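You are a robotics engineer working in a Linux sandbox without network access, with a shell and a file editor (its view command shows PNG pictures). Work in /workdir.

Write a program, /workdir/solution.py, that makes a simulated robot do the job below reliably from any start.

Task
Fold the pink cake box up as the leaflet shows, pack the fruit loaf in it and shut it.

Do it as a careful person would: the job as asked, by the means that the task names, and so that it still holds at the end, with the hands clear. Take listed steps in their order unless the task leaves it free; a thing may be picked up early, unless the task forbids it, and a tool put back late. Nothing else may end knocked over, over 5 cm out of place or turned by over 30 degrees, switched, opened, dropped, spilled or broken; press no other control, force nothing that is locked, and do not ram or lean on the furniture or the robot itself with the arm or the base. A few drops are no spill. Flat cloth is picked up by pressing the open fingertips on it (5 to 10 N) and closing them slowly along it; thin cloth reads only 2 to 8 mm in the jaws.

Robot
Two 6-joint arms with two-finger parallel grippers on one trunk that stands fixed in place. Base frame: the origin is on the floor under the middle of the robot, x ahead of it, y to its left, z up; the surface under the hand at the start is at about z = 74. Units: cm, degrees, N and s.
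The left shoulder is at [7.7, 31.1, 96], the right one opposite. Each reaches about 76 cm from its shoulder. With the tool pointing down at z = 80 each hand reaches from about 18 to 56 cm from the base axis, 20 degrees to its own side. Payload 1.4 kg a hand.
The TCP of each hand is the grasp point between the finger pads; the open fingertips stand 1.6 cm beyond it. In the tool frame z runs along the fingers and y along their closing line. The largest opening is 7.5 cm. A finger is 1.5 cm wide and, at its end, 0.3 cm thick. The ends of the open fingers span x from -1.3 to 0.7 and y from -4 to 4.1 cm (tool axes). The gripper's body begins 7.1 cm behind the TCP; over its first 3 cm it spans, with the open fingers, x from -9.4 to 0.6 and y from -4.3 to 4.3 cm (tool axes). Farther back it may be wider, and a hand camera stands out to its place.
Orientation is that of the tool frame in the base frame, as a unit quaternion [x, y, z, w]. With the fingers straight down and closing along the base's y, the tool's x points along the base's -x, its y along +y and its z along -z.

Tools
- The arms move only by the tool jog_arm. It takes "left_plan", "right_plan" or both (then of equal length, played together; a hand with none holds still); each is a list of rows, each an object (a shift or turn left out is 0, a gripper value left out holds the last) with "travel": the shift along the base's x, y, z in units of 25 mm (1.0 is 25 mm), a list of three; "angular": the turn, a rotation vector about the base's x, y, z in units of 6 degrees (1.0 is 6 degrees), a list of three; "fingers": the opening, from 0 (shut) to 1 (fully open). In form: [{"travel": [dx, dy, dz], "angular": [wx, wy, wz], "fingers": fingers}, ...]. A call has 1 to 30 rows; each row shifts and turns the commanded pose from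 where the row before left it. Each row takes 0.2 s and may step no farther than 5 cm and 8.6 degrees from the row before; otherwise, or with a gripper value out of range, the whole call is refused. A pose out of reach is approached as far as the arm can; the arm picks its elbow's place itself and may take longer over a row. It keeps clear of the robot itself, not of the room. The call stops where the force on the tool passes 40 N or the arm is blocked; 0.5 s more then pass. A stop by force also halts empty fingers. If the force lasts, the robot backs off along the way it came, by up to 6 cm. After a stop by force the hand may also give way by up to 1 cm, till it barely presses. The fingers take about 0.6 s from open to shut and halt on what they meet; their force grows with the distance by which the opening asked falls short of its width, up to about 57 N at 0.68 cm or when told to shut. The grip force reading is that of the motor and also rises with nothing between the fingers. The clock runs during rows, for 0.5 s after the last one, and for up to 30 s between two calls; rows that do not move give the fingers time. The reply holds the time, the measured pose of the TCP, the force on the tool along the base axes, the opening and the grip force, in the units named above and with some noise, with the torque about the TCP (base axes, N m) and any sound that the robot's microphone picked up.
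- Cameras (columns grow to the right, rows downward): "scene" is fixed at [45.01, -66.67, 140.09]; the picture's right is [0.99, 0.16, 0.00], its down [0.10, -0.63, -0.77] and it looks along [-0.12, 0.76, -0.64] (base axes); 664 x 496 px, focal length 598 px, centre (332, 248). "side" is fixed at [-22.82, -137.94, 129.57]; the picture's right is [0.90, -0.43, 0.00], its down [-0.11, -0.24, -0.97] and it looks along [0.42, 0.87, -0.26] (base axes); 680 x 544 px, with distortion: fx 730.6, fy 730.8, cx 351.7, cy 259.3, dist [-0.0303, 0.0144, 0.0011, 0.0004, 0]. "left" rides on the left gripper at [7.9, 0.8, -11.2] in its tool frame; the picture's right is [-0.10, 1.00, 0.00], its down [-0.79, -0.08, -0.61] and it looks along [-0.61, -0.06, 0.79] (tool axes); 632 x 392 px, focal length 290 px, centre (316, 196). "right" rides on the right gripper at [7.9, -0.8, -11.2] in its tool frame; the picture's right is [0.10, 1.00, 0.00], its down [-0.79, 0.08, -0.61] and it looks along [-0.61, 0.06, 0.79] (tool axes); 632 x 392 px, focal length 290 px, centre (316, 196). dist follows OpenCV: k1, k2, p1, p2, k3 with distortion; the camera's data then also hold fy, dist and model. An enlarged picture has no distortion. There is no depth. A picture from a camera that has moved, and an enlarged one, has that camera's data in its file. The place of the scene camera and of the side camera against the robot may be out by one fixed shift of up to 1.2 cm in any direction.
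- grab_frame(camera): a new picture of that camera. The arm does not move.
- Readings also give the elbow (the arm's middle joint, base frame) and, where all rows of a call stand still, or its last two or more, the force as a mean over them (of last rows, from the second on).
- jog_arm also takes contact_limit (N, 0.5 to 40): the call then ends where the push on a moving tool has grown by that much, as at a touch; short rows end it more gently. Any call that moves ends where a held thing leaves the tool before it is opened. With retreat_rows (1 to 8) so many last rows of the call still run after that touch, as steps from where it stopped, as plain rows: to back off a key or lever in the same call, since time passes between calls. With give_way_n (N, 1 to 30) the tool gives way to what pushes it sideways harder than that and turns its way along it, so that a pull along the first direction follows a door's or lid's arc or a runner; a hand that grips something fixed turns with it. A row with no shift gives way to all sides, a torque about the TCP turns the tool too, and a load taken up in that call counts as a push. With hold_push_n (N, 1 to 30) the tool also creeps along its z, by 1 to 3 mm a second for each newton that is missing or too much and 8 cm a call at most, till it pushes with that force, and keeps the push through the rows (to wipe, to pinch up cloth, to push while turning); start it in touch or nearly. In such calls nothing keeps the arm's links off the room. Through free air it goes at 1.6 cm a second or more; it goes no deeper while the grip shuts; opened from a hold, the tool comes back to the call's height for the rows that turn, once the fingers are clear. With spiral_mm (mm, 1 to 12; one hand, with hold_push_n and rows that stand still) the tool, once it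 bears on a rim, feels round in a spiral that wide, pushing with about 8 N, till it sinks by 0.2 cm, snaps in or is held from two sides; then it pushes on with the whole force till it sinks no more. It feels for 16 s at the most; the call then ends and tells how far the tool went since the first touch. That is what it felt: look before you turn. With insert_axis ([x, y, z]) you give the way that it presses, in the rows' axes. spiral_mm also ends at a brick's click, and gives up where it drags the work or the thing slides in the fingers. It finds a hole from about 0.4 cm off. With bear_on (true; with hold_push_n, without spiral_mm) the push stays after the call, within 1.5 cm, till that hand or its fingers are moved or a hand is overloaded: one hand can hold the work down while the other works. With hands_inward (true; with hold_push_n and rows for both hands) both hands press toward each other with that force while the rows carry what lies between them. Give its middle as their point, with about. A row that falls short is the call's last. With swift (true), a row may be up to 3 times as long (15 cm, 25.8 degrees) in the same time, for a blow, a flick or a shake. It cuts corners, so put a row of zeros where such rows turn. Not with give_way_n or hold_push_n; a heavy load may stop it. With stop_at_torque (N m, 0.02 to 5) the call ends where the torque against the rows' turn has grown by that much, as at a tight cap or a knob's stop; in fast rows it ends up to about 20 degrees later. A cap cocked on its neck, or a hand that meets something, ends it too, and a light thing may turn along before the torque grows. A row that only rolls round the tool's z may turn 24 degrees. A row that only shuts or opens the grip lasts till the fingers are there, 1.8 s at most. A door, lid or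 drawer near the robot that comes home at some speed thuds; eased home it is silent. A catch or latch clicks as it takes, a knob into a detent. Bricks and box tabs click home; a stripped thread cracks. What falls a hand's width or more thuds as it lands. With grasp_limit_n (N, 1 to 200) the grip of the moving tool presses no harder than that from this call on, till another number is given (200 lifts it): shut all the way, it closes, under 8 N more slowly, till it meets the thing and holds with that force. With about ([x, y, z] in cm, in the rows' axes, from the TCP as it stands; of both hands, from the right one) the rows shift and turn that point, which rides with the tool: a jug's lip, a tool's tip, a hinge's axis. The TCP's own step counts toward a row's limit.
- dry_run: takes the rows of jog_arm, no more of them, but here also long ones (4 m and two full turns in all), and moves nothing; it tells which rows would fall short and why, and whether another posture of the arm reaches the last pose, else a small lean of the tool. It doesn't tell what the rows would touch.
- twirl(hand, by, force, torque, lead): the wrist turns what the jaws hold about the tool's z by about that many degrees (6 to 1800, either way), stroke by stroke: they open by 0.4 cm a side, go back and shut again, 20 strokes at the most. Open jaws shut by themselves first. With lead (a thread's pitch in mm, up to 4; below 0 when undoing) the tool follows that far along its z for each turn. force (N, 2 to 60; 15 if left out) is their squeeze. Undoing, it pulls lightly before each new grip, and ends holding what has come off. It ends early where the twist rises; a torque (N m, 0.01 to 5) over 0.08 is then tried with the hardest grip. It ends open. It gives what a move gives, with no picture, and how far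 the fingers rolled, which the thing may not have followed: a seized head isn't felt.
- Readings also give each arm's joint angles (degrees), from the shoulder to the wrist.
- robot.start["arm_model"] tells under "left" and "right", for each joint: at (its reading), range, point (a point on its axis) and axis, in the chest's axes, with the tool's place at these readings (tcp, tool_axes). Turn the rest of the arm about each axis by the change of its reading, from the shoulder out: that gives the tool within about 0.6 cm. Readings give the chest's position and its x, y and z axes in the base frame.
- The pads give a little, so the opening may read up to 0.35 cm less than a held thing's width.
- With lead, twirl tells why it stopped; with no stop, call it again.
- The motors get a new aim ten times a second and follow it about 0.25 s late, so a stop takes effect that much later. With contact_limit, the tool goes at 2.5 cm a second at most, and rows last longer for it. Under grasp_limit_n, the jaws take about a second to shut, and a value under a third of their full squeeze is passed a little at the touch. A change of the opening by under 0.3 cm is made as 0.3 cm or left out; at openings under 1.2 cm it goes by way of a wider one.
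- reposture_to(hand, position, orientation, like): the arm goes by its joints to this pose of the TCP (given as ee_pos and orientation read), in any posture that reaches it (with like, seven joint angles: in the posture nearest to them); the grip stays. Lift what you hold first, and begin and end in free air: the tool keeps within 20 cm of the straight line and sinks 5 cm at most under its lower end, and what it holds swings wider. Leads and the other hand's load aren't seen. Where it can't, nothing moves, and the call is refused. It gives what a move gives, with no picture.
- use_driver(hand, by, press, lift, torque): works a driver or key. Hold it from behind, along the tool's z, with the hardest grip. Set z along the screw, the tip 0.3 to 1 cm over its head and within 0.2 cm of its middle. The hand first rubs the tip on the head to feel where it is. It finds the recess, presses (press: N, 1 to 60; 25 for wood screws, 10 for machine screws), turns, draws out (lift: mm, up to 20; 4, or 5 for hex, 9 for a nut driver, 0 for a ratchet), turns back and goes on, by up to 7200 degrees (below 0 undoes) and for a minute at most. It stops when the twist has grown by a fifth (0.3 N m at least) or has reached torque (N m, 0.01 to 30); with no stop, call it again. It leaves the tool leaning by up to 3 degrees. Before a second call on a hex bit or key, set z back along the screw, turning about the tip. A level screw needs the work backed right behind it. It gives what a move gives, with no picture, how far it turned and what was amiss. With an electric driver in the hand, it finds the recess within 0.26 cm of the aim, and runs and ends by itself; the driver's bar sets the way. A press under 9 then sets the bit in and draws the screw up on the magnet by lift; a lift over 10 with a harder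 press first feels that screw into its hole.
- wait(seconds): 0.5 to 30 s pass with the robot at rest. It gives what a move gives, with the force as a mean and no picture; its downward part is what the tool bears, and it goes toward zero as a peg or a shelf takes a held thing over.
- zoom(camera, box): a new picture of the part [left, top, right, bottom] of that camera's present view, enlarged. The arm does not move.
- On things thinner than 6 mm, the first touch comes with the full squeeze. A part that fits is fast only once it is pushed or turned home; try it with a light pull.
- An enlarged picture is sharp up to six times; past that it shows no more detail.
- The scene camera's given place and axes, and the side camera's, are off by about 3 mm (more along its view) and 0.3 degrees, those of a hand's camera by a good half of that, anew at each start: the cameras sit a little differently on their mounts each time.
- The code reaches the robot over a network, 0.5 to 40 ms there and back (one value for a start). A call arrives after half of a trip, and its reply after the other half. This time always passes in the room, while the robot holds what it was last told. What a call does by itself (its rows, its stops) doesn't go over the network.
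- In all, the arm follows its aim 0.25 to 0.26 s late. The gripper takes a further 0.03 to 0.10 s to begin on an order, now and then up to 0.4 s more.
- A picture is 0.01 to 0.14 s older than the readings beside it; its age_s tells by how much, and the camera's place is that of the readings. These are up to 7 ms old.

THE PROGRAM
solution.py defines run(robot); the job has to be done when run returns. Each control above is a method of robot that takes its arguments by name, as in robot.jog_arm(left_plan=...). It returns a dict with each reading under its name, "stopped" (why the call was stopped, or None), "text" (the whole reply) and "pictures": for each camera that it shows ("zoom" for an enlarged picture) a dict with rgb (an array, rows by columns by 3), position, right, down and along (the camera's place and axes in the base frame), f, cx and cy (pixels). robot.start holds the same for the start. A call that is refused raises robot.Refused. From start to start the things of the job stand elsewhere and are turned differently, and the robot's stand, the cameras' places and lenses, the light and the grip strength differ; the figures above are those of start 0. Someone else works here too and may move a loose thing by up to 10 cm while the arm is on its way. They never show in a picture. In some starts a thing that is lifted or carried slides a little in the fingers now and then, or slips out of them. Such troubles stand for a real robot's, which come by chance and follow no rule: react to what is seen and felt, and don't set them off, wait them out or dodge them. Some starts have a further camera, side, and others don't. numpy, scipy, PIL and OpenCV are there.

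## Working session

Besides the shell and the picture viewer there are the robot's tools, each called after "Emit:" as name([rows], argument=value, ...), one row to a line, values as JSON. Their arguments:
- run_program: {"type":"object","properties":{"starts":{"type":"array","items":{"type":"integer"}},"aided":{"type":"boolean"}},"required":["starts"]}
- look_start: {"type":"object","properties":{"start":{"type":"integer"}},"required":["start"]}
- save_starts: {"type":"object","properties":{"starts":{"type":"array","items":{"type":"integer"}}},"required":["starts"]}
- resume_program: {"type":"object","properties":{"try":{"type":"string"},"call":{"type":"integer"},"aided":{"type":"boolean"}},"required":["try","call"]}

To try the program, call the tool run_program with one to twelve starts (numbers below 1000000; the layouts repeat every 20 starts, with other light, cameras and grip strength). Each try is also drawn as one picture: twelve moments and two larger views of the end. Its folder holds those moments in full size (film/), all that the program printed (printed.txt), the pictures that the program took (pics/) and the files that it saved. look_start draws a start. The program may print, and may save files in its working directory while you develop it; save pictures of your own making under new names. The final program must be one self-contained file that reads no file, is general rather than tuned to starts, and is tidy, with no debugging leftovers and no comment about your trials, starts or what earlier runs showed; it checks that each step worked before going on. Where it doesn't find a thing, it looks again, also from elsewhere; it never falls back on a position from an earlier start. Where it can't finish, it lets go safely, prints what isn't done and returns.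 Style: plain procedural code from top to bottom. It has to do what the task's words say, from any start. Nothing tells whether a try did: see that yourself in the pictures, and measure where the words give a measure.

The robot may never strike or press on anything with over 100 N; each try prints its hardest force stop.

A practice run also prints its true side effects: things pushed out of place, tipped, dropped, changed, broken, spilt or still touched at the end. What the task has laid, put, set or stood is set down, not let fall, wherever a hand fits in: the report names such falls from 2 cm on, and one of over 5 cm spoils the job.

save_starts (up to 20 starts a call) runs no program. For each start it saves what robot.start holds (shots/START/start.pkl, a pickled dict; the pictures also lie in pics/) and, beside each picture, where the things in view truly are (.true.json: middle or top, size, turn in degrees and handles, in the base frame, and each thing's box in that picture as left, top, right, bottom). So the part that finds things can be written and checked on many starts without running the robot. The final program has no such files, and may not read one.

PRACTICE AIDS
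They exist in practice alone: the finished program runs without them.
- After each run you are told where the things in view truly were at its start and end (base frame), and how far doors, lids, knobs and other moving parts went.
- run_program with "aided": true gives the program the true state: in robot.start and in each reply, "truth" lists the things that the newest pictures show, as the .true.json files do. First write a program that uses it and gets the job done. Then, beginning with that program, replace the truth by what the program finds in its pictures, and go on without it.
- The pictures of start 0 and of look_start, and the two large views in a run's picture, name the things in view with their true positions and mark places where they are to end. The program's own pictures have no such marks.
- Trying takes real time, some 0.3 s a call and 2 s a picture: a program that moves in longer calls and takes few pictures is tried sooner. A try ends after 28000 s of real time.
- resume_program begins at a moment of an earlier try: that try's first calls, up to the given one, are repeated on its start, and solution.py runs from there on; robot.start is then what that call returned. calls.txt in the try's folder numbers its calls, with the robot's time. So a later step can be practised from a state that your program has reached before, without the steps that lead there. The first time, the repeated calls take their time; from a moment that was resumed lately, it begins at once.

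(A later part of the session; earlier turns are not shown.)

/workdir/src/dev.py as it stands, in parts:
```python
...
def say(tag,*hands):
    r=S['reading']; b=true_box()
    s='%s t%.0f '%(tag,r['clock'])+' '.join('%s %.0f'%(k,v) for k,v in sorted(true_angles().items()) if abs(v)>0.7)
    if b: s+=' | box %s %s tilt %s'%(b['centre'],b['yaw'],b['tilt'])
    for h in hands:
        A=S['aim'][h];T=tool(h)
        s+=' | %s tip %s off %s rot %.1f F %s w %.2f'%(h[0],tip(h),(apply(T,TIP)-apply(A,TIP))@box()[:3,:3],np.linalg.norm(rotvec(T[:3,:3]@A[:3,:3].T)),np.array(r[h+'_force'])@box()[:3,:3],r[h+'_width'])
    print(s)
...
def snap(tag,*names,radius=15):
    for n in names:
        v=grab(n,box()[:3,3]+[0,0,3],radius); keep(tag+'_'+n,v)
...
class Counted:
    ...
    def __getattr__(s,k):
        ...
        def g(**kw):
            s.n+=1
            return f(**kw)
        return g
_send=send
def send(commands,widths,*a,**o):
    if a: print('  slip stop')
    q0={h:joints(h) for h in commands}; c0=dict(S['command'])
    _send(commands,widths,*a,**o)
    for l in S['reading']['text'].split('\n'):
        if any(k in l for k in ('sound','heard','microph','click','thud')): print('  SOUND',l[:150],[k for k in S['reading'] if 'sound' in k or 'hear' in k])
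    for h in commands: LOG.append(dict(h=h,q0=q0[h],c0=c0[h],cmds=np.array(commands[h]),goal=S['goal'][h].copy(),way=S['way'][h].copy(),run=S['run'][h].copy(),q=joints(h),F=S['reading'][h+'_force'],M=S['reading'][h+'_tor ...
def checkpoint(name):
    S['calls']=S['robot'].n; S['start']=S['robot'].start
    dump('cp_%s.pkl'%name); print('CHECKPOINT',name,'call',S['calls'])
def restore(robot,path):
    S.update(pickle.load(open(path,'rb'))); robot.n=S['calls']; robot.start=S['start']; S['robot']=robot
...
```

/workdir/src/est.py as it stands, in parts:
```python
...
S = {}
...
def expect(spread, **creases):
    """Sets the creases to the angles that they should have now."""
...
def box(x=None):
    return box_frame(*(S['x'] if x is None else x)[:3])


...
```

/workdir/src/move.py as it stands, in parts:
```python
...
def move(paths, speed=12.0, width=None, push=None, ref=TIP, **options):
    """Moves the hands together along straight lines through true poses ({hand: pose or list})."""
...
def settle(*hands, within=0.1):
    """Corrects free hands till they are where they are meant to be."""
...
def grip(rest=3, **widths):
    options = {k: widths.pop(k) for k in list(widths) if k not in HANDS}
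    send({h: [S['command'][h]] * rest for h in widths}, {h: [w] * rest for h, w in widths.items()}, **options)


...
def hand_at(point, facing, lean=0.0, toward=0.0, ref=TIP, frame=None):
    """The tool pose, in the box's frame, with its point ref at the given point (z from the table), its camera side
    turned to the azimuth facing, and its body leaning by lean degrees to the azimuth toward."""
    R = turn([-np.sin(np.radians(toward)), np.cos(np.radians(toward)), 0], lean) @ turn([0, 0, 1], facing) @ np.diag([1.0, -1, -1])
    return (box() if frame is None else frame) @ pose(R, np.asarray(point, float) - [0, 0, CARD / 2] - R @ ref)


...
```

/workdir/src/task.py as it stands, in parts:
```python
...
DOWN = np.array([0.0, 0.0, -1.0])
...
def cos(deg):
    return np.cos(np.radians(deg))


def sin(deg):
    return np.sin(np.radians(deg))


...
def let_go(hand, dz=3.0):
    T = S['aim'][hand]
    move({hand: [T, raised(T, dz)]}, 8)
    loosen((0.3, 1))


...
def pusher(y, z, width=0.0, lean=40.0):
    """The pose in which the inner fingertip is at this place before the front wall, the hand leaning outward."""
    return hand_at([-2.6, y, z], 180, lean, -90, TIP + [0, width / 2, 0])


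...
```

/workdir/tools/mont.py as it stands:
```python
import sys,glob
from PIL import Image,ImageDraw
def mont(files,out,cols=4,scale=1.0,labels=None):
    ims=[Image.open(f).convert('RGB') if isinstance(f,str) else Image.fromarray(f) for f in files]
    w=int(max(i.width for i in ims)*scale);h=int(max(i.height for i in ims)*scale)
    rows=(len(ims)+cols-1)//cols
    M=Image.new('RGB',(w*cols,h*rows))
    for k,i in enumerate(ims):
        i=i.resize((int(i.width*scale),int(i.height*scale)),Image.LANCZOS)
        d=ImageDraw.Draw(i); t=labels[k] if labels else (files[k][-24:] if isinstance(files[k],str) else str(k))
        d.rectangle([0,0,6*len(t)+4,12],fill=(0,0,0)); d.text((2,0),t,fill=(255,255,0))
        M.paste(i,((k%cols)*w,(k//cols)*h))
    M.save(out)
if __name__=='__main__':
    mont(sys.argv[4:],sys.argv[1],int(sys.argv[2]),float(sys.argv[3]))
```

```bash
cd /workdir; cat src/kin.py src/see.py src/est.py; cat mk.sh show.sh tools/m.py tools/dbg.py tools/base.py tools/opt.py
```

```text
import numpy as np
from scipy.spatial.transform import Rotation as Rot

HANDS = ('left', 'right')
JOINTS = [0, 1, 3, 4, 5, 6]


def pose(R=None, p=None):
    T = np.eye(4)
    if R is not None:
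        T[:3, :3] = R
    if p is not None:
        T[:3, 3] = p
    return T


def turn(axis, deg):
    a = np.asarray(axis, float)
    a = a / np.linalg.norm(a)
    K = np.array([[0, -a[2], a[1]], [a[2], 0, -a[0]], [-a[1], a[0], 0]])
    t = np.radians(deg)
    return np.eye(3) + np.sin(t) * K + (1 - np.cos(t)) * K @ K


def hinge(point, axis, deg):
    R = turn(axis, deg)
    return pose(R, np.asarray(point) - R @ np.asarray(point, float))


def rotvec(R):
    return Rot.from_matrix(R).as_rotvec(degrees=True)


def read_pose(r, hand):
    return pose(Rot.from_quat(r[hand + '_orientation']).as_matrix(), r[hand + '_ee_pos'])


def read_joints(r, hand):
    return np.array(r[hand + '_joint angles'], float)[JOINTS]


def load_arm(start, hand):
    m = start['arm_model'][hand]
    C = np.array(start['chest axes'], float).T
    o = np.array(start['chest position'], float)
    U, _, Vt = np.linalg.svd(C @ np.array(m['tool_axes'], float).T)
    axes = np.array(m['axis'], float)[JOINTS] @ C.T
    return {'at': np.array(m['at'])[JOINTS], 'range': np.array(m['range'])[JOINTS],
            'point': np.array(m['point'])[JOINTS] @ C.T + o,
            'axis': axes / np.linalg.norm(axes, axis=1)[:, None],
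            'tool': pose(U @ Vt, C @ np.array(m['tcp']) + o)}


def forward(arm, q, jac=False):
    T = np.eye(4)
    pts, axs = [], []
    for p, a, d in zip(arm['point'], arm['axis'], q - arm['at']):
        pts.append(T[:3, :3] @ p + T[:3, 3])
        axs.append(T[:3, :3] @ a)
        T = T @ hinge(p, a, d)
    T = T @ arm['tool']
    if not jac:
        return T
    axs = np.array(axs)
    return T, np.vstack([np.radians(np.cross(axs, T[:3, 3] - np.array(pts))).T, axs.T]), np.array(pts)


def inverse(arm, T, q):
    q = np.array(q, float)
    for _ in range(40):
        F, J, _ = forward(arm, q, True)
        e = np.r_[T[:3, 3] - F[:3, 3], rotvec(T[:3, :3] @ F[:3, :3].T)]
        if np.abs(e).max() < 1e-3:
            break
        step = np.linalg.solve(J.T @ J + 1e-4 * np.eye(6), J.T @ e)
        q += step * min(1, 20 / np.abs(step).max())
    return q, np.abs(e).max()
def make_view(pic, C=None):
    """A picture with its colour maps: 'pink' is red minus green after white balance."""
    rgb = pic['rgb'].astype(np.float32)
    soft = cv2.GaussianBlur(rgb, (0, 0), 1.2) + 4
    a, b = np.log(soft[..., 0] / soft[..., 1]), np.log(soft[..., 2] / soft[..., 1])
    grey = (soft[..., 1] > 60) & (a < 0.17)
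    a0, b0 = (np.median(a[grey]), np.median(b[grey])) if grey.mean() > 0.03 else (0.05, -0.03)
    a, b = a - a0, b - b0
    pink = cv2.GaussianBlur(rgb[..., 0] * np.float32(np.exp(-a0)) - rgb[..., 1], (0, 0), 0.8)
    mask = (a > 0.15) & (b > -0.02) & (pink > 14)
    return {'pic': pic, 'C': camera_pose(pic) if C is None else C, 'pink': pink, 'mask': mask,
            'grey': cv2.GaussianBlur(rgb.mean(2), (0, 0), 0.8), 'crust': (a > 0.35) & (b < -0.2),
            'dark': soft.max(2) < 75, 'hidden': np.zeros(mask.shape, bool)}


def inside(poly, Q, margin):
    """Which points lie in a (nearly convex) outline, by at least the margin."""
    hull = cv2.convexHull(poly.astype(np.float32))[:, 0]
    e = np.roll(hull, -1, 0) - hull
    n = np.c_[e[:, 1], -e[:, 0]] / np.linalg.norm(e, axis=1)[:, None]
    return (Q @ n.T - (hull * n).sum(1)).max(-1) < -margin


def covered(F, eye, X, own, margin=-0.1):
    """Which points are hidden from the eye by another panel."""
    out = np.zeros(len(X), bool)
    for name, T in F.items():
        if name == own:
            continue
        e = (eye - T[:3, 3]) @ T[:3, :3]
        Q = (X - T[:3, 3]) @ T[:3, :3]
        far = Q[:, 2] * np.sign(e[2]) < 0
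        if far.any():
            t = e[2] / (e[2] - Q[far, 2])
            out[far] |= inside(PANELS[name]['poly'], e[:2] + t[:, None] * (Q[far, :2] - e[:2]), margin)
    return out


def visible_outline(view, F):
    """Outline points that the view should show: panel index, place on the panel, pixel, outward normal in the picture."""
    eye, (h, w) = view['C'][:3, 3], view['mask'].shape
    rows = []
    for k, (name, S) in enumerate(SAMPLES.items()):
        T = F[name]
        e = (eye - T[:3, 3]) @ T[:3, :3]
        L = np.c_[S[:, :2], np.full(len(S), np.sign(e[2]) * CARD / 2)]
        X = apply(T, L)
        keep = (S[:, 4] > 0) & (np.abs(e[2]) > 0.15 * np.linalg.norm(e - L, axis=1)) & ((X - eye) @ view['C'][:3, 2] > 3)
        keep[keep] = ~covered(F, eye, X[keep], name)
        L, X, N = L[keep], X[keep], np.c_[S[keep, 2:4], np.zeros(keep.sum())] @ T[:3, :3].T
        u = project(view['pic'], view['C'], X)
        t = project(view['pic'], view['C'], X + 0.05 * np.cross(T[:3, 2], N)) - u
        n = np.c_[t[:, 1], -t[:, 0]] / np.linalg.norm(t, axis=1)[:, None]
        n *= np.sign(((project(view['pic'], view['C'], X + 0.05 * N) - u) * n).sum(1))[:, None]
        rows.append(np.c_[np.full(len(L), k), L, u, n])
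    R = np.vstack(rows)
    R = R[(R[:, 4] > 3) & (R[:, 4] < w - 4) & (R[:, 5] > 3) & (R[:, 5] < h - 4)]
    return R[~view['hidden'][R[:, 5].astype(int), R[:, 4].astype(int)]]


def profiles(image, u, n, offsets, border=cv2.BORDER_REPLICATE):
    P = (u[:, None] + offsets[None, :, None] * n[:, None]).astype(np.float32)
    return cv2.remap(image, P[..., 0], P[..., 1], cv2.INTER_LINEAR, borderMode=border)


def match_outline(view, F, reach):
    """For each outline point the nearest place along its normal where the pink ends."""
    R = visible_outline(view, F)
    if not len(R):
        return R, np.zeros((0, 2)), np.zeros(0, bool)
    u, n = R[:, 4:6], R[:, 6:8]
    t = np.c_[-n[:, 1], n[:, 0]]
    d = np.arange(-reach - 3.0, reach + 3.01, 0.5)
    P = sum(profiles(view['pink'], u + s * t, n, d) for s in (-1.5, 0, 1.5)) / 3
    M = profiles(view['mask'].astype(np.float32), u, n, d)
    H = profiles(view['hidden'].astype(np.float32), u, n, d)
    drop = P[:, 3:-9] - P[:, 9:-3]
    edge = np.where((M[:, :-12] > 0.5) & (H[:, 6:-6] < 0.5) & (drop > 0.3 * P[:, 3:-9]) & (drop > 8), drop, 0)
    peak = np.zeros_like(edge)
    peak[:, 1:-1] = np.where((drop[:, 1:-1] >= drop[:, :-2]) & (drop[:, 1:-1] > drop[:, 2:]), edge[:, 1:-1], 0)
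    d = d[6:-6]
    j = np.argmax(np.minimum(peak, 25) / (1 + (2 * d / reach) ** 2), 1).clip(1, len(d) - 2)
    i = np.arange(len(R))
    l, c, r = drop[i, j - 1], drop[i, j], drop[i, j + 1]
    shift = d[j] + 0.25 * ((l - r) / np.minimum(l - 2 * c + r, -1e-3)).clip(-1, 1)
    return R, u + shift[:, None] * n, peak[i, j] > 0


def descends(name, root):
    return name is not None and (name == root or descends(PANELS[name]['parent'], root))


MOVED_BY = {n: np.array([descends(m, n) for m in PANELS]) for n in CREASES}


def render(view, F, shrink=1):
    h, w = view['mask'].shape
    out = np.zeros((h // shrink, w // shrink), np.uint8)
    for name, T in F.items():
        poly = PANELS[name]['poly']
        u = (project(view['pic'], view['C'], apply(T, np.c_[poly, np.zeros(len(poly))])) + 0.5) / shrink - 0.5
        cv2.fillPoly(out, [np.round(u.clip(-1e4, 1e4) * 8).astype(np.int32)], 1, shift=3)
    return out


# ---------------------------------------------------------------- one estimate of box, creases, arm errors and cameras

S = {}
ANGLE_AT = {n: 3 + i for i, n in enumerate(CREASES)}
ERROR_AT = {'left': slice(17, 38), 'right': slice(38, 59)}
CAMERA_AT = {'left': slice(59, 65), 'right': slice(65, 71), 'scene': slice(71, 77), 'side': slice(77, 83)}
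TIP_CORNERS = np.array([[0.62, -3.91, 1.55], [0.62, 3.91, 1.55]])


def start_estimate():
    arm = [1.5, 1.5, 1.5, 2.5, 2.5, 2.0] + [0.8] * 3 + [0.7] * 3 + [0.5] * 3 + [0.4] * 6
    sigma = [30, 30, 180] + [0.2] * 14 + arm * 2 + ([0.13] * 3 + [0.2] * 3) * 2 + ([0.8] * 3 + [0.35] * 3) * 2
    S['x'] = np.zeros(len(sigma))
    S['P'] = np.diag(np.square(sigma))


def loosen(box=(0, 0), **creases):
    """Lets the estimate allow for what a push may have done: the box by (cm, degrees), creases by degrees."""
    d = np.zeros(len(S['x']))
    d[:3] = box[0], box[0], box[1]
    for name, s in creases.items():
        d[ANGLE_AT[name]] = s
    S['P'] = S['P'] + np.diag(d ** 2)


def expect(spread, **creases):
    """Sets the creases to the angles that they should have now."""
    for name, a in creases.items():
        i = ANGLE_AT[name]
        S['x'][i] = a
        S['P'][i, :] = S['P'][:, i] = 0
        S['P'][i, i] = spread ** 2


def box(x=None):
    return box_frame(*(S['x'] if x is None else x)[:3])


def frames(x=None):
    x = S['x'] if x is None else x
    return panel_frames(box(x), dict(zip(CREASES, x[3:17])))


def angle(name):
    return S['x'][ANGLE_AT[name]]


def error_basis(hand, q):
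    """How the arm's unknown joint offsets, sag and mounting shift and turn the tool from where it is read."""
    _, J, _ = forward(S['arm'][hand], q, True)
    return np.hstack([J, (J * J[2] * 1.9)[:, 1:4], np.eye(6), J * (q - [35, 30, 95, 50, 90, 0]) / 57])


def nudged(T, e):
    return pose(Rot.from_rotvec(e[3:], degrees=True).as_matrix() @ T[:3, :3], T[:3, 3] + e[:3])


def tool(hand):
    """Where the hand truly is."""
    r = S['reading']
    return nudged(read_pose(r, hand), error_basis(hand, read_joints(r, hand)) @ S['x'][ERROR_AT[hand]])


def place_camera(view, x):
    """Sets the view's camera pose from the estimate; returns its pivot and how the estimate moves it."""
    name, C = view['name'], camera_pose(view['pic'])
    D = np.zeros((6, len(x)))
    if name in HANDS:
        M = view['read']
        D[:, ERROR_AT[name]] = view['basis']
        D[:3, CAMERA_AT[name]][:, :3] = D[3:, CAMERA_AT[name]][:, 3:] = M[:3, :3]
    else:
        M = C
        D[:, CAMERA_AT[name]] = np.eye(6)
    T = nudged(M, D @ x + view['jitter'])
    view['C'] = T @ np.linalg.inv(M) @ C
    return T[:3, 3], D


def view_of(name, pic):
    view = make_view(pic)
    view.update(name=name, jitter=np.zeros(6))
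    if name in HANDS:
        view.update(read=read_pose(S['reading'], name), basis=error_basis(name, read_joints(S['reading'], name)))
    solid = cv2.morphologyEx((view['dark'] & ~view['mask']).astype(np.uint8), cv2.MORPH_OPEN, np.ones((11, 11), np.uint8))
    view['hidden'] = cv2.dilate(solid, np.ones((9, 9), np.uint8)) > 0
    place_camera(view, S['x'])
    return view


def observe(H, residual, noise):
    K = S['P'] @ H.T @ np.linalg.inv(H @ S['P'] @ H.T + noise ** 2 * np.eye(len(H)))
    S['x'] = S['x'] + K @ residual
    S['P'] = S['P'] - K @ H @ S['P']


def calibrate_mount(hand, pic):
    """Finds how the camera sits on the hand from where it shows the two open fingertips."""
    K = np.linalg.inv(read_pose(S['reading'], hand)) @ camera_pose(pic)
    g = cv2.GaussianBlur(pic['rgb'].astype(np.float32).max(2), (0, 0), 0.6)
    for corner, nominal in zip(TIP_CORNERS, project(pic, K, TIP_CORNERS)):
        x0, y0 = int(nominal[0]) - 14, int(nominal[1]) - 12
        sub = cv2.resize(g[y0:y0 + 34, x0:x0 + 28], None, fx=4, fy=4, interpolation=cv2.INTER_CUBIC)
        low, high = np.percentile(sub[-24:], 15), np.median(sub[:24])
        count, label, stats, _ = cv2.connectedComponentsWithStats((sub < (low + high) / 2).astype(np.uint8))
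        if high - low < 35 or count < 2:
            continue
        ys, xs = np.nonzero(label == 1 + np.argmax(stats[1:, 4]))
        top = np.sort(ys)[min(6, len(ys) - 1)]
        seen = np.array([x0 + (xs[ys <= top + 12].mean() + 0.5) / 4 - 0.5, y0 + (top + 0.5) / 4 - 0.5])
        if np.linalg.norm(seen - nominal) < 10:
            H = np.zeros((2, len(S['x'])))
            H[:, CAMERA_AT[hand]] = np.array([(project(pic, nudged(np.eye(4), 0.01 * e) @ K, corner) - nominal) / 0.01
                                              for e in np.eye(6)]).T
            observe(H, seen - nominal - H @ S['x'], 0.6)


def fit(views, x, reaches):
    """Fits the estimate, from x on, to the outlines in the views. Returns it with its covariance."""
    n = len(x)
    x = x.copy()
    jitter = np.concatenate([np.repeat((0.05, 0.12) if v['name'] in HANDS else (0.01, 0.01), 3) for v in views])
    prior = np.diag(np.r_[np.zeros(n), jitter ** -2.0])
    prior[:n, :n] = np.linalg.inv(S['P'])
    for v in views:
        v['jitter'] = np.zeros(6)
        place_camera(v, x)
    for reach in reaches:
        found = [match_outline(v, frames(x), reach) for v in views]
        for _ in range(3):
            F = frames(x)
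            stack = np.array(list(F.values()))
            A, g = prior.copy(), prior @ np.concatenate([S['x'] - x] + [-v['jitter'] for v in views])
            for k, (v, (R, target, ok)) in enumerate(zip(views, found)):
                pivot, D = place_camera(v, x)
                R, target, C = R[ok], target[ok], v['C']
                part, normal = R[:, 0].astype(int), R[:, 6:8]
                X = np.einsum('nij,nj->ni', stack[part, :3, :3], R[:, 1:4]) + stack[part, :3, 3]
                Q = (X - C[:3, 3]) @ C[:3, :3]
                G = v['pic']['f'] / Q[:, 2:] * np.c_[normal, -(normal * Q[:, :2]).sum(1) / Q[:, 2]] @ C[:3, :3].T
                miss = ((target - project(v['pic'], C, X)) * normal).sum(1)
                J = np.zeros((len(R), len(A)))
                J[:, n + 6 * k:n + 6 * k + 6] = twist = -np.c_[G, np.radians(np.cross(X - pivot, G))]
                J[:, :n] = twist @ D
                J[:, :3] = np.c_[G[:, :2], np.radians(np.cross(X - F['base'][:3, 3], G)[:, 2])]
                for name, i in ANGLE_AT.items():
                    T, p = F[name], PANELS[name]
                    J[:, i] = MOVED_BY[name][part] * np.radians(np.cross(X - apply(T, p['point']), G) @ (T[:3, :3] @ p['axis']))
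                noise = np.hypot(0.05 * v['pic']['f'] / Q[:, 2], 0.6) + 0.4 * (reach - 3)
                w = 0.25 / (np.hypot(0.05 * v['pic']['f'] / Q[:, 2], 0.6) * noise) / (1 + (miss / noise / 1.5) ** 2) ** 2
                A += J.T @ (w[:, None] * J)
                g += J.T @ (w * miss)
            step = np.linalg.solve(A, g)
            x += step[:n]
            for v, s in zip(views, step[n:].reshape(-1, 6)):
                v['jitter'] += s
                place_camera(v, x)
    return x, np.linalg.inv(A)[:n, :n]


def grab(name, around=None, radius=17):
    """A view from a hand camera, or from a fixed camera enlarged around a point."""
    robot = S['robot']
    if name in HANDS or around is None:
        return view_of(name, robot.grab_frame(camera=name)['pictures'][name])
    pic = robot.start['pictures'][name]
    C = camera_pose(pic)
    u, v = project(pic, C, around)
    rows, cols = pic['rgb'].shape[:2]
    h = min(radius * pic['f'] / np.linalg.norm(around - C[:3, 3]), rows / 2)
    w = h * cols / rows
    u, v = np.clip(u, w, cols - w), np.clip(v, h, rows - h)
    return view_of(name, robot.zoom(camera=name, box=[float(a) for a in (u - w, v - h, u + w, v + h)])['pictures']['zoom'])


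def look(*names, reaches=(12, 8, 5, 3, 3), radius=17):
    views = [grab(n, box()[:3, 3], radius) for n in names]
    S['x'], S['P'] = fit(views, S['x'], reaches)
    return views
#!/bin/bash
cd /workdir; cat src/kin.py src/model.py src/see.py src/est.py src/move.py src/dev.py tools/dbg.py "$@" > solution.py; python3 -m py_compile solution.py
#!/bin/bash
# show.sh [cols] [scale] [glob]
cd /workdir; d=$(ls -d runs/* | tail -1); echo $d; cat $d/log.txt | cut -c1-${W:-220}; ls $d/${3:-s*}.jpg >/dev/null 2>&1 && python3 tools/mont.py v/a.png ${1:-4} ${2:-0.7} $d/${3:-s*}.jpg
exec(open('/workdir/tools/base.py').read())
import os
exec(open('/workdir/src/task.py').read()); exec(open('/workdir/tools/mock.py').read()); exec(open('/workdir/src/exp2.py').read())
M['draw']=os.environ.get('D','').split(',')
mock_start(*[float(a) for a in sys.argv[1:4]] or (37,0,-90))
main(None)
def draw(view,B,angles,scale=1.5):
    im=cv2.resize(view['pic']['rgb'],None,fx=scale,fy=scale,interpolation=cv2.INTER_CUBIC)
    hid=cv2.resize(view['hidden'].astype(np.uint8),im.shape[1::-1])>0
    im[hid,2]=np.minimum(im[hid,2].astype(int)+50,255)
    R,t,ok=match_outline(view,panel_frames(B,angles),3)
    for r,o in zip(R,ok):
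        cv2.circle(im,tuple(np.round(((r[4:6]+0.5)*scale-0.5)*4).astype(int)),5,(0,255,0) if o else (0,80,255),-1,cv2.LINE_AA,2)
    return im
def truth_box(things):
    T={t['name']:t for t in things}
    b=T['pink cake box']; a=np.radians(b['yaw'])
    K={'back wall':(0,7.81),'front wall':(0,-7.81),'inner wall':(0,-13.77),'lid':(0,15.12),'lid flap':(0,21.95),'left side':(-10.31,0),'right side':(10.31,0),'left back ear':(-10.3,7.76),'right back ear':(10.3,7.76),'left front ear':(-10.3,-7.76),'right front ear':(10.3,-7.76),'left lid wing':(-9,15.35),'right lid wing':(9,15.35),'wall top':(0,-10.8)}
    P=[(0,0)];Q=[b['centre'][:2]]
    for k,v in K.items():
        if 'pink cake box '+k in T: P.append(v);Q.append(T['pink cake box '+k]['centre'][:2])
    P=np.array(P)@[1,1j];Q=np.array(Q)@[1,1j]
    a=np.angle(((Q-Q.mean())*np.conj(P-P.mean())).sum()); c=Q.mean()-np.exp(1j*a)*P.mean()
    return box_frame(c.real,c.imag,np.degrees(a))
import sys,pickle,json,glob,time
for f in ('src/kin.py','src/model.py','src/see.py','src/est.py','src/move.py','src/dev.py','tools/dbg.py'): exec(open('/workdir/'+f).read())
sys.path.insert(0,'/workdir/tools');from mont import mont
exec(open('/workdir/tools/base.py').read())
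exec(open('/workdir/src/task.py').read()); exec(open('/workdir/tools/mock.py').read())
def holder_score(h,T,force,work,skip=('base',),w=0):
    """work: list of (q_true,q_cmd,width,angles) of the other hand"""
    q=posture(h,T)
    if q is None: return -9,'reach'
    c=q+strain(h,q,force,TIP); rg=S['arm'][h]['range']; o=other(h)
    out=[((np.minimum(c-rg[:,0],rg[:,1]-c)-[0,0,6,0,0,0]).min()/2.5,'limit')]
    up=posture(h,raised(T,8))
    if up is None: return -8,'reach up'
    out.append((up[2]/12,'elbow'))
    M['tag']='o'; M['rep'].pop('o',None)
    for qt,qc,wo,ang in work:
        check({h:q,o:qt},{h:w,o:wo}); check({h:c,o:qc},{h:w,o:wo},'C')
        for n,F in panel_frames(box(),ang).items():
            if n not in skip: out.append((3*min(gap(a,T,PS[n],F) for m,a in hand_solids(h,w).items()),n))
    out+=[(v[0],k+v[1]) for k,v in M['rep']['o'].items() if k!='table']
    return min(out)
def search(f,x0,sd,n=150,seed=0):
    rng=np.random.default_rng(seed); x=np.array(x0,float); b=f(x); sd=np.array(sd,float)
    for i in range(n):
        y=x+sd*rng.normal(size=len(x))*(1-0.8*i/n); v=f(y)
        if v[0]>b[0]: x,b=y,v
    return x,b
def work(h,T,w,ang,force=np.zeros(3),ref=TIP):
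    q=posture(h,T); return (q,q+strain(h,q,np.array(force,float),ref),w,ang)
```

```bash
cd /workdir; cat tools/mock.py; cat src/exp2.py src/exp3.py; ls runs | tail -8; ls runs/041_start17; cat runs/041_start17/log.txt | cut -c1-260
```

```text
# offline kinematic stand-in: exec after tools/base.py and task files
from scipy.spatial import ConvexHull
def boxpts(x,y,z): return np.array([(a,b,c) for a in x for b in y for c in z],float)
def hand_parts(h,w):
    P={}
    for s in (1,-1):
        lev=lambda z,x0,t: boxpts([x0,0.6],[s*w/2,s*(w/2+t)],[z])
        P['f%+d'%s]=np.vstack([lev(1.6,-0.85,0.3),lev(-2.4,-5.6,1.5)])
        P['u%+d'%s]=np.vstack([lev(-2.4,-5.6,1.5),lev(-3.7,-9.4,2.0),lev(-6.3,-9.4,2.3)])
    P['rail']=boxpts([-9.4,0.8],[-4.4,4.4],[-8.6,-6.3])
    a=np.arange(8)*np.pi/4
    P['cyl']=np.array([(-4.4+3.1*np.cos(t),3.1*np.sin(t),z) for t in a for z in (-8.6,-17)])
    P['plug']=boxpts([-9.6,-6],[-1.5,1.5],[-12,-8.6])
    y=0.8 if h=='left' else -0.8
    P['boom']=boxpts([-1.5,8],[min(0,y)-0.5,max(0,y)+0.5],[-13,-12]); P['cam']=boxpts([7.2,10.4],[y-1.3,y+1.3],[-14,-10.7])
    return P
def solid(V,step=0.7):
    H=ConvexHull(V); E={tuple(sorted((s[i],s[j]))) for s in H.simplices for i,j in((0,1),(1,2),(0,2))}
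    pts=np.vstack([np.linspace(V[i],V[j],int(np.linalg.norm(V[i]-V[j])/step)+2) for i,j in E])
    return np.unique(H.equations.round(5),axis=0),pts
_c={}
def hand_solids(h,w):
    k=(h,round(w*2)/2)
    if k not in _c: _c[k]={n:solid(V) for n,V in hand_parts(*k).items()}
    return _c[k]
PS={n:solid(np.array([(x,y,z) for x,y in p['poly'] for z in (-.14,.14)]),0.5) for n,p in PANELS.items()}
def gap(A,TA,B,TB):
    T=np.linalg.inv(TB)@TA; P=apply(T,A[1]); d=(P@B[0][:,:3].T+B[0][:,3]).max(1).min()
    if d>4: return d
    P=apply(np.linalg.inv(T),B[1]); return min(d,(P@A[0][:,:3].T+A[0][:,3]).max(1).min())
def caps(h,q):
    T,_,p=forward(S['arm'][h],q,True); wr=apply(T,[-4.4,0,-17])
    return {'upper':(p[1],p[2],4.0),'fore':(p[2],p[3],4.0),'wrist':(p[3],p[4],3.8),'neck':(p[4],wr,3.5)}
M={'tag':'','rep':{},'t':0,'frames':[],'every':2}
def note(k,v,what):
    r=M['rep'].setdefault(M['tag'],{})
    if k not in r or v<r[k][0]: r[k]=(v,what)
def check(q,w,c=''):
    T={h:forward(S['arm'][h],q[h]) for h in HANDS}; H={h:hand_solids(h,w[h]) for h in HANDS}
    W={h:np.vstack([apply(T[h],s[1]) for s in H[h].values()]) for h in HANDS}
    C={h:{n:(np.linspace(a,b,12),r) for n,(a,b,r) in caps(h,q[h]).items()} for h in HANDS}
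    if np.linalg.norm(T['left'][:3,3]-T['right'][:3,3])<34:
        note(c+'hands',*min((gap(a,T['left'],b,T['right']),m+'/'+n) for m,a in H['left'].items() for n,b in H['right'].items()))
    for h,o in (HANDS,HANDS[::-1]):
        for n,(P,r) in C[h].items():
            note(c+'arms',np.linalg.norm(P[:,None]-W[o][None,::3],axis=2).min()-r,h[0]+n+'/hand')
            for m,(Q,r2) in C[o].items(): note(c+'arms',np.linalg.norm(P[:,None]-Q[None],axis=2).min()-r-r2,h[0]+n+'/'+m)
        A=np.vstack([W[h]]+[P-[r,0,0] for n,(P,r) in C[h].items() if n in('wrist','neck')])
        note(c+'ped',np.maximum(A[:,0]-16,np.maximum(A[:,2]-88,82-A[:,2])).min(),h[0])
        if not c: note('table',*min((apply(T[h],s[1])[:,2].min()-74,h[0]+n) for n,s in H[h].items() if n[0]!='f'))
def mock_follow(goals,widths=None,strains=None,free=False,rest=1,**o):
    n=len(next(iter(goals.values()))); widths=widths or {}
    for i in range(n):
        for h in goals:
            q=S['goal'][h]=np.array(goals[h][i]); c=q+(strains[h][i] if strains else 0); rg=S['arm'][h]['range']
            room=np.minimum(c-rg[:,0],rg[:,1]-c); note('limit',room.min(),h[0]+'j%d'%(room.argmin()+1))
            if h in widths: S['width'][h]=widths[h][i]
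            S['command'][h]=c
        if i%M['every']==0 or i==n-1:
            check(S['goal'],S['width'])
            if any(np.abs(S['command'][h]-S['goal'][h]).max()>1 for h in HANDS): check(S['command'],S['width'],'C')
    M['t']+=0.2*(n+rest)+0.5
    for h in goals: set_reading(h)
def set_reading(h):
    T=forward(S['arm'][h],S['goal'][h]); r=S['reading']
    r[h+'_ee_pos']=T[:3,3]; r[h+'_orientation']=Rot.from_matrix(T[:3,:3]).as_quat(); r[h+'_width']=S['width'][h]
    j=np.zeros(7); j[JOINTS]=S['goal'][h]; r[h+'_joint angles']=j
def touching(margin=0.3):
    out=[]
    for h in HANDS:
        T=forward(S['arm'][h],S['goal'][h])
        for n,F in frames().items():
            d,m=min((gap(a,T,PS[n],F),m) for m,a in hand_solids(h,S['width'][h]).items())
            if d<margin: out.append('%s%s/%s %.1f'%(h[0],m,n,d))
    return out
def picture(name,views=((25,-60),(10,0),(89,-90)),size=420,span=44):
    ims=[]
    for el,az in views:
        e=turn([0,0,1],az)@turn([0,1,0],-el); R=box()[:3,:3]@e; c=box()[:3,3]+[0,0,8]
        pr=lambda P:np.int32(np.c_[(P-c)@R[:,1],-(P-c)@R[:,2]]*size/span+size/2)
        im=np.full((size,size,3),255,np.uint8); items=[]
        for n,F in frames().items():
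            P=apply(F,np.c_[PANELS[n]['poly'],np.zeros(len(PANELS[n]['poly']))]); items.append((P,(200,170,255)))
        for h,col in zip(HANDS,((200,140,100),(110,180,110))):
            T=forward(S['arm'][h],S['goal'][h]); items+=[(apply(T,V),col) for V in hand_parts(h,S['width'][h]).values()]
            for a,b,r in caps(h,S['goal'][h]).values(): cv2.line(im,*map(tuple,pr(np.array([a,b]))),(225,225,225),int(2*r*size/span))
        for P,col in sorted(items,key=lambda i:(i[0]@R[:,0]).mean()):
            u=cv2.convexHull(pr(P)); o=im.copy(); cv2.fillPoly(o,[u],col); im=cv2.addWeighted(o,.7,im,.3,0); cv2.polylines(im,[u],True,(40,40,40))
        ims.append(im)
    im=np.hstack(ims); cv2.putText(im,name,(5,15),0,.5,(0,0,0)); M['frames'].append(im); cv2.imwrite('/workdir/v/m.png',np.vstack(M['frames']))
def mock_start(x,y,yaw,n=17):
    st=pickle.load(open('/workdir/shots/%d/start.pkl'%n,'rb'))
    class R: start=st
    start_estimate(); start_motion(R); S['reading']=dict(st); S['x'][:3]=x,y,yaw
def mock_grip(rest=3,**w):
    for h in HANDS:
        if h in w: S['width'][h]=w[h]; set_reading(h)
def mock_say(tag,*a,**k):
    r=M['rep'].pop(M['tag'],{})
    lim={'Chands':4,'Carms':5,'Cped':2.5,'hands':3.5,'arms':5,'ped':3,'table':1,'limit':6}
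    print('%-12s t%.0f'%(tag,M['t']),' '.join('%s %.1f %s;'%(k,*v) for k,v in r.items() if v[0]<lim[k]),'|',', '.join(touching()))
    if tag in M.get('draw',()): picture(tag)
follow=mock_follow; grip=mock_grip; say=mock_say
def wait(s): M['t']+=s
def settle(*a,**k): pass
def look(*a,**k): return []
def snap(*a,**k): pass
def checkpoint(*a): pass
def sync(*a,**k): pass
MOCK=True
def keep(*a,**k): pass
def main(robot):
    if MOCK: expect(1,sideR=85,sideL=85,fearR=88,fearL=88); travel({'left':over(36,15,12),'right':over(36,-15,12)})
    else: restore(robot,'/workdir/runs/033_start17/cp_turned.pkl')
    fold_front()
def main(robot):
    restore(robot,'/workdir/runs/036_start17/cp_lifted.pkl')
    roll_front()
034_start17
035_start17
036_start17
037_start17
038_start17
039_start17
040_start17
041_start17
calls.txt
cp_level.pkl
cp_squeezed.pkl
film
film.png
log.txt
moves.pkl
pics
printed.txt
s01_upright_side.jpg
s02_upright_right.jpg
s03_level_side.jpg
s04_level_right.jpg
s05_inner_side.jpg
s06_inner_right.jpg
s07_squeezed_side.jpg
s08_squeezed_right.jpg
s09_end_side.jpg
s10_end_right.jpg
solution.py
upright t273 bearL -2 bearR -5 fearL 89 fearR 88 front 82 inner 19 sideL 85 sideR 85 top 6 | box [38.2, -3.6, 74.1] 0.0 tilt 0 | r tip [-3.   -5.6   7.01] off [-0.4  -0.58 -0.49] rot 1.5 F [-3.97 -2.94  2.9 ] w 0.00
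roll35 t275 bearL -2 bearR -5 fearL 91 fearR 91 front 90 inner 26 sideL 85 sideR 85 top 12 | box [38.2, -3.6, 74.1] 0.0 tilt 0 | r tip [-2.91 -4.86  6.44] off [-0.31  0.28 -0.2 ] rot 1.5 F [ 0.04 -3.9   5.  ] w 2.40
roll60 t276 bearL -2 bearR -5 fearL 101 fearR 102 front 91 inner 36 sideL 84 sideR 85 top 37 | box [38.2, -3.6, 74.1] 0.0 tilt 0 | r tip [-2.88 -4.34  5.44] off [-0.28  0.47 -0.49] rot 1.2 F [-3.56 -4.04  5.8 ] w 3.22
roll90 t278 bearL -2 bearR -5 fearL 100 fearR 101 front 91 inner 36 sideL 85 sideR 85 top 58 | box [38.2, -3.6, 74.1] 0.0 tilt 0 | r tip [-2.89 -4.46  4.91] off [-0.29  0.12 -0.29] rot 1.4 F [-3.17 -2.93 10.1 ] w 3.55
CHECKPOINT level call 148
roll105 t284 bearL -2 bearR -5 fearL 100 fearR 101 front 91 inner 37 sideL 86 sideR 86 top 62 | box [38.2, -3.6, 74.1] 0.0 tilt 0 | r tip [-2.91 -4.39  5.06] off [-0.31 -0.02  0.2 ] rot 1.2 F [-3.55 -4.64 12.4 ] w 3.26
roll120 t286 bearL -2 bearR -5 fearL 99 fearR 100 front 91 inner 39 sideL 86 sideR 87 top 64 | box [38.2, -3.6, 74.1] 0.0 tilt 0 | r tip [-2.88 -4.25  5.18] off [-0.28 -0.06  0.74] rot 1.3 F [-3.74 -5.84 13.8 ] w 2.96
roll135 t287 bearL -2 bearR -5 fearL 90 fearR 90 front 88 inner 41 sideL 90 sideR 90 top 97 | box [38.2, -3.6, 74.1] 0.0 tilt 0 | r tip [-3.12 -3.9   3.34] off [-0.52  0.05 -0.36] rot 1.0 F [-4.66 -3.75  5.6 ] w 2.69
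roll150 t288 bearL -2 bearR -5 fearL 90 fearR 90 front 89 inner 50 sideL 90 sideR 90 top 97 | box [38.2, -3.5, 74.1] 0.0 tilt 0 | r tip [-3.1  -3.99  2.91] off [-0.5   0.04  0.15] rot 1.0 F [-4.76 -3.85  6.5 ] w 2.53
roll165 t290 bearL -2 bearR -5 fearL 90 fearR 90 front 90 inner 66 sideL 90 sideR 90 top 94 | box [38.3, -3.6, 74.1] -1.0 tilt 0 | r tip [-2.94 -4.38  2.55] off [-0.34 -0.02  0.43] rot 0.8 F [-1.51  1.28 10.8 ] w 1.92
home t291 bearL -2 bearR -5 fearL 90 fearR 90 front 90 inner 90 sideL 89 sideR 89 top 77 | box [38.3, -3.5, 74.1] 0.0 tilt 0 | r tip [-2.85 -4.51  2.6 ] off [-0.25  0.3   0.75] rot 1.5 F [2.57 2.83 9.7 ] w 1.46
squeezed t293 bearL -2 bearR -5 fearL 90 fearR 90 front 90 inner 96 sideL 89 sideR 89 top 74 | box [38.3, -3.5, 74.1] 0.0 tilt 0 | r tip [-2.85 -4.53  2.59] off [-0.25  0.28  0.74] rot 1.5 F [1.5  0.02 9.4 ] w 1.34
CHECKPOINT squeezed call 161
opened t296 bearL -2 bearR -5 fearL 90 fearR 90 front 89 inner 91 sideL 88 sideR 88 top 78 | box [39.0, -3.7, 74.1] 0.0 tilt 0 | r tip [-1.69 -4.65  2.05] off [0.91 0.16 0.2 ] rot 2.6 F [0.4 0.1 2.7] w 1.62
```

```bash
cd /workdir; cat > src/exp3.py <<'EOF'
def main(robot):
    restore(robot,'/workdir/runs/041_start17/cp_squeezed.pkl')
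    hand='right'
    move({hand: [pusher(-4.2, 2.5, 1.2, 0), pusher(-2.4, 2.4, 3.0, 0)]}, 2, width={hand: [1.2,3.0]}, slips=3)
    say('open', hand)
    move({hand: [pusher(-2.6, 1.1, 2.8, 0)]}, 2, width={hand: 2.8}, slips=3, push={hand: 4*DOWN})
    say('low', hand)
    move({hand: [pusher(-3.4, 0.7, 2.0, 0)]}, 2, width={hand: 2.0}, slips=3, push={hand: 2*DOWN})
    say('low2', hand)
    move({hand: [pusher(-4.3, 0.7, 1.0, 0)]}, 2, width={hand: 1.0}, slips=3)
    say('home', hand)
    grip(6, **{hand: 0}, slips=3)
    say('squeezed', hand); print(S['reading']['text'])
    snap('squeezed', 'side', 'right')
    checkpoint('squeezed')
    grip(4, **{hand: 3})
    say('opened', hand)
    snap('end', 'side', 'right')
EOF
./mk.sh src/task.py src/exp3.py
```

```text
(no output)
```

Emit:
resume_program(try="041_start17", call=161, aided=true)

```text
start 17: the program ran to its end; ended at 304 s after 11 calls; force stops 0; side effects: none; picture: runs/042_start17/film.png
truly, at the start (base frame, cm): pink cake box middle [37.4, 1.9, 74.1], turned -100.0 degrees; fruit loaf middle [40.1, -21.6, 75.5], turned -105.0 degrees; pink cake box inside top [37.5, 1.9, 74.3], turned -100.0 degrees; pink cake box right side middle [35.6, -8.2, 74.1], turned to -0.0 degrees (shut 90.0, open 0.0); pink cake box right back ear middle [43.2, -9.6, 74.1], turned to 0.0 degrees (shut 90.0, open 0.0); pink cake box right front ear middle [27.9, -6.8, 74.1], turned to -0.0 degrees (shut 90.0, open 0.0); pink cake box right lid wing middle [50.9, -9.6, 74.1], turned to 0.0 degrees (shut 90.0, open 0.0); cake box leaflet middle [65.9, 44.6, 87.3], turned -92.0 degrees; pink cake box back wall middle [45.1, 0.5, 74.1], turned to -0.0 degrees (shut 90.0, open 0.0); pink cake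 box front wall middle [29.7, 3.3, 74.1], turned to -0.0 degrees (shut 90.0, open 0.0); pink cake box lid middle [52.3, -0.7, 74.1], turned to -0.0 degrees (shut 90.0, open 0.0); pink cake box wall top middle [26.7, 3.8, 74.1], turned to -0.0 degrees (shut 90.0, open 0.0); pink cake box inner wall middle [23.8, 4.4, 74.1], turned to -0.0 degrees (shut 90.0, open 0.0); pink cake box lid flap middle [59.0, -1.9, 74.1], turned to -0.0 degrees (shut 90.0, open 0.0); pink cake box left front ear middle [31.6, 13.4, 74.1], turned to -0.0 degrees (shut 90.0, open 0.0); pink cake box left side middle [39.2, 12.1, 74.1], turned to -0.0 degrees (shut 90.0, open 0.0)
truly, at the end (base frame, cm): pink cake box middle [38.6, -3.8, 74.2], turned 0.0 degrees; fruit loaf middle [39.7, -25.3, 75.5], turned -151.0 degrees; pink cake box inside top [38.6, -3.6, 74.3], turned 0.0 degrees; pink cake box left front ear middle [33.8, -8.6, 76.9], turned to 89.6 degrees (shut 90.0, open 0.0); pink cake box front wall middle [38.6, -9.0, 76.8], turned to 89.6 degrees (shut 90.0, open 0.0); pink cake box inner wall middle [38.6, -8.3, 77.0], turned to 100.3 degrees (shut 90.0, open 0.0); pink cake box wall top middle [38.6, -8.6, 79.5], turned to 78.7 degrees (shut 90.0, open 0.0); pink cake box left side middle [30.9, -3.7, 76.8], turned to 88.7 degrees (shut 90.0, open 0.0); pink cake box right front ear middle [43.4, -8.7, 76.9], turned to 89.6 degrees (shut 90.0, open 0.0); pink cake box right side middle [46.3, -3.8, 76.8], turned to 88.7 degrees (shut 90.0, open 0.0); pink cake box lid middle [38.7, 11.3, 74.2], turned to 0.0 degrees (shut 90.0, open 0.0); pink cake box left lid wing middle [29.7, 11.6, 74.2], turned to 0.2 degrees (shut 90.0, open 0.0); pink cake box left back ear middle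 [30.9, 4.0, 76.8], turned to -1.7 degrees (shut 90.0, open 0.0); pink cake box back wall middle [38.7, 4.0, 74.2], turned to -0.0 degrees (shut 90.0, open 0.0); pink cake box lid flap middle [38.8, 18.2, 74.2], turned to 0.0 degrees (shut 90.0, open 0.0); pink cake box right back ear middle [46.6, 3.9, 76.8], turned to -5.1 degrees (shut 90.0, open 0.0)
truly, parts that move: pink cake box right side turns from 90 (shut) to 0 (open) degrees: -0 at the start, -0 to 90 on the way, 88.7 at the end; pink cake box right back ear turns from 90 (shut) to 0 (open) degrees: 0 at the start, -5.1 to 0 on the way, -5.1 at the end; pink cake box right front ear turns from 90 (shut) to 0 (open) degrees: -0 at the start, -0 to 101.5 on the way, 89.6 at the end; pink cake box right lid wing turns from 90 (shut) to 0 (open) degrees: 0 at the start, 0 to 0 on the way, 0 at the end; pink cake box back wall turns from 90 (shut) to 0 (open) degrees: -0 at the start, -0 to 0.2 on the way, -0 at the end; pink cake box front wall turns from 90 (shut) to 0 (open) degrees: -0 at the start, -0 to 91.2 on the way, 89.6 at the end; pink cake box lid turns from 90 (shut) to 0 (open) degrees: -0 at the start, -0 to 0.1 on the way, 0 at the end; pink cake box wall top turns from 90 (shut) to 0 (open) degrees: -0 at the start, -0 to 97.4 on the way, 78.7 at the end
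```

```bash
cd /workdir; W=250 ./show.sh 4 0.7
```

```text
runs/042_start17
open t295 bearL -2 bearR -5 fearL 89 fearR 89 front 88 inner 72 sideL 88 sideR 88 top 75 | box [38.3, -3.7, 74.1] 0.0 tilt 0 | r tip [-3.12 -3.92  2.55] off [-0.52 -0.02  0.15] rot 1.8 F [-4.16 -4.04  2.  ] w 3.01
low t297 bearL -2 bearR -5 fearL 90 fearR 90 front 89 inner 81 sideL 88 sideR 88 top 82 | box [38.5, -4.1, 74.2] 0.0 tilt 0 | r tip [-2.56 -4.42  0.42] off [ 0.04 -0.42 -0.68] rot 0.4 F [0.19 0.8  3.9 ] w 2.64
low2 t298 bearL -2 bearR -5 fearL 90 fearR 90 front 89 inner 94 sideL 88 sideR 88 top 77 | box [38.5, -3.7, 74.1] 0.0 tilt 0 | r tip [-2.43 -4.57  0.38] off [ 0.17 -0.17 -0.32] rot 0.5 F [2.48 1.83 5.5 ] w 1.86
  slip stop
home t300 bearL -2 bearR -5 fearL 90 fearR 90 front 90 inner 102 sideL 89 sideR 89 top 79 | box [38.6, -3.7, 74.3] 0.0 tilt 1 | r tip [-2.35 -4.9   0.43] off [ 0.25 -0.1  -0.27] rot 0.6 F [ 0.69  1.11 -1.5 ] w 0.94
squeezed t302 bearL -2 bearR -5 fearL 90 fearR 90 front 90 inner 102 sideL 89 sideR 89 top 79 | box [38.6, -3.7, 74.3] 0.0 tilt 1 | r tip [-2.32 -4.91  0.44] off [ 0.28 -0.11 -0.26] rot 0.7 F [ 1.49  0.72 -0.1 ] w 0.83
clock: 302.4
left_ee_pos: [35.01, 12.15, 85.68]
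left_orientation: [-0.031, 0.999, -0.03, -0.017]
left_force: [-0.3, 0.4, 0.1]
left_mean force: [0.19, 0.14, 0.06]
left_torque: [0.0, 0.01, -0.01]
left_width: 0.0
left_gripper_force: 44.7
left_joint angles: [26.0, 28.3, 0.0, 98.1, 53.7, 86.0, 29.5]
left_elbow: [19.1, 23.61, 119.19]
right_ee_pos: [36.29, -9.37, 76.2]
right_orientation: [-0.048, 0.998, -0.025, -0.018]
right_force: [1.5, 0.7, -0.1]
right_mean force: [1.24, 1.45, -0.09]
right_torque: [0.02, 0.07, -0.06]
right_width: 0.83
right_gripper_force: 54.5
right_joint angles: [31.9, 46.2, 0.0, 91.9, 45.1, 91.5, 26.4]
right_elbow: [23.9, -18.9, 114.29]
right joints allow a turn about the tool's z of: [90.0, -150.0]
chest position: [-0.01, -0.0, 96.02]
chest axes: [[1.0, 0.0, 0.0], [0.0, 1.0, 0.0], [0.0, 0.0, 1.0]]
CHECKPOINT squeezed call 169
opened t304 bearL -2 bearR -5 fearL 90 fearR 90 front 90 inner 100 sideL 89 sideR 89 top 79 | box [38.6, -3.8, 74.2] 0.0 tilt 0 | r tip [-2.31 -4.9   0.46] off [ 0.29 -0.1  -0.24] rot 0.7 F [ 1.17  2.51 -1.7 ] w 3.04
```

```bash
cd /workdir; tail -15 runs/042_start17/calls.txt | cut -c1-400; cat runs/042_start17/printed.txt | head; grep -il -E "click|sound" runs/*/*.txt | head
```

```text
158 290.9 s jog_arm
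159 293.1 s jog_arm
160 293.1 s zoom
161 293.2 s grab_frame
162 294.9 s jog_arm
163 296.9 s jog_arm
164 298.0 s jog_arm
165 299.5 s jog_arm
166 300.4 s jog_arm
167 302.4 s jog_arm
168 302.4 s zoom
169 302.4 s grab_frame
170 304.0 s jog_arm
171 304.0 s zoom
172 304.1 s grab_frame
```

View /workdir/v/a.png

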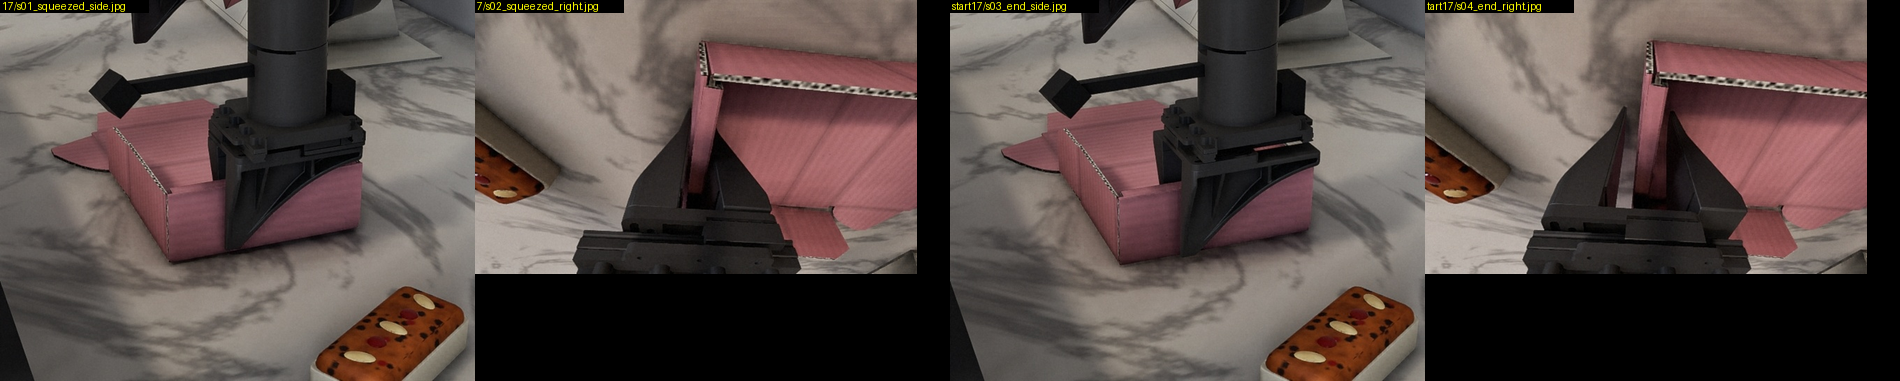

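```bash
cd /workdir; python3 - <<'EOF'
import re
s=open('src/dev.py').read()
s=s.replace("""            s.n+=1
            return f(**kw)
""","""            s.n+=1
            r=f(**kw)
            for l in r['text'].split('\\n'):
                if k in('jog_arm','wait') and not l.startswith(('left_','right_','clock','chest','left joints','right joints','truth','[','{',' ')): print('  NOTE',s.n,l[:160])
            return r
""")
s=s.replace("""    for l in S['reading']['text'].split('\\n'):
        if any(k in l for k in ('sound','heard','microph','click','thud')): print('  SOUND',l[:150],[k for k in S['reading'] if 'sound' in k or 'hear' in k])
""","")
open('src/dev.py','w').write(s)
EOF
cat > src/exp3.py <<'EOF'
def main(robot):
    restore(robot,'/workdir/runs/041_start17/cp_level.pkl')
    hand,holder='right','left'
    def roll(a, top, r, lean, force):
        y = -5.15 + 0.68 * sin(top) + r * sin(a) - 0.14 * cos(a)
        z = 5.44 + 0.68 * cos(top) + r * cos(a) + 0.14 * sin(a)
        width = (y + 5.3) / cos(lean) + np.interp(a, [90, 135], [1, 0])
        move({hand: pusher(y, z, width, lean)}, 2, width={hand: width}, slips=3,
             push={hand: force * box()[:3, :3] @ [0, max(0, cos(a)), -sin(a)]})
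        expect(4, top=top, inner=a - top); say('roll%d' % a, hand)
    let_go(holder, 1)
    move({holder: [hand_at([-3, 7, 7], 180, 33, 95), hand_at([-3, 16, 10], 180)]}, free=True)
    for step in ((105, 80, 1.7, 14, 11), (120, 88, 1.9, 8, 10), (135, 88, 2.5, 4, 8), (150, 88, 3.2, 0, 8), (150, 88, 4.3, 0, 5), (155, 88, 5.0, 0, 2), (168, 88, 4.9, 0, 0)):
        roll(*step)
    move({hand: pusher(-4.33, 0.7, 0.96, 0)}, 2, width={hand: 0.8}, slips=3)
    say('home', hand)
    grip(5, **{hand: 0}, slips=3)
    say('squeezed', hand)
    grip(4, **{hand: 3})
    say('opened', hand)
    move({hand: hand_at([-2.6,-4.8,7],180)}, 6, free=True)
    grip(4, **{hand: 0})
    say('out', hand)
    checkpoint('rolled')
    T=lambda z: hand_at([-2.6,-4.7,z],-90)
    move({hand: T(7)}, 8, free=True); settle(hand)
    for f in (10,20,30):
        move({hand: [T(5.7)]}, 3, push={hand: f*DOWN})
        say('press%d'%f, hand)
    move({hand: [T(5.7),T(8)]}, 6)
    say('end', hand)
    snap('end', 'side', 'right')
EOF
./mk.sh src/task.py src/exp3.py
```

```text
(no output)
```

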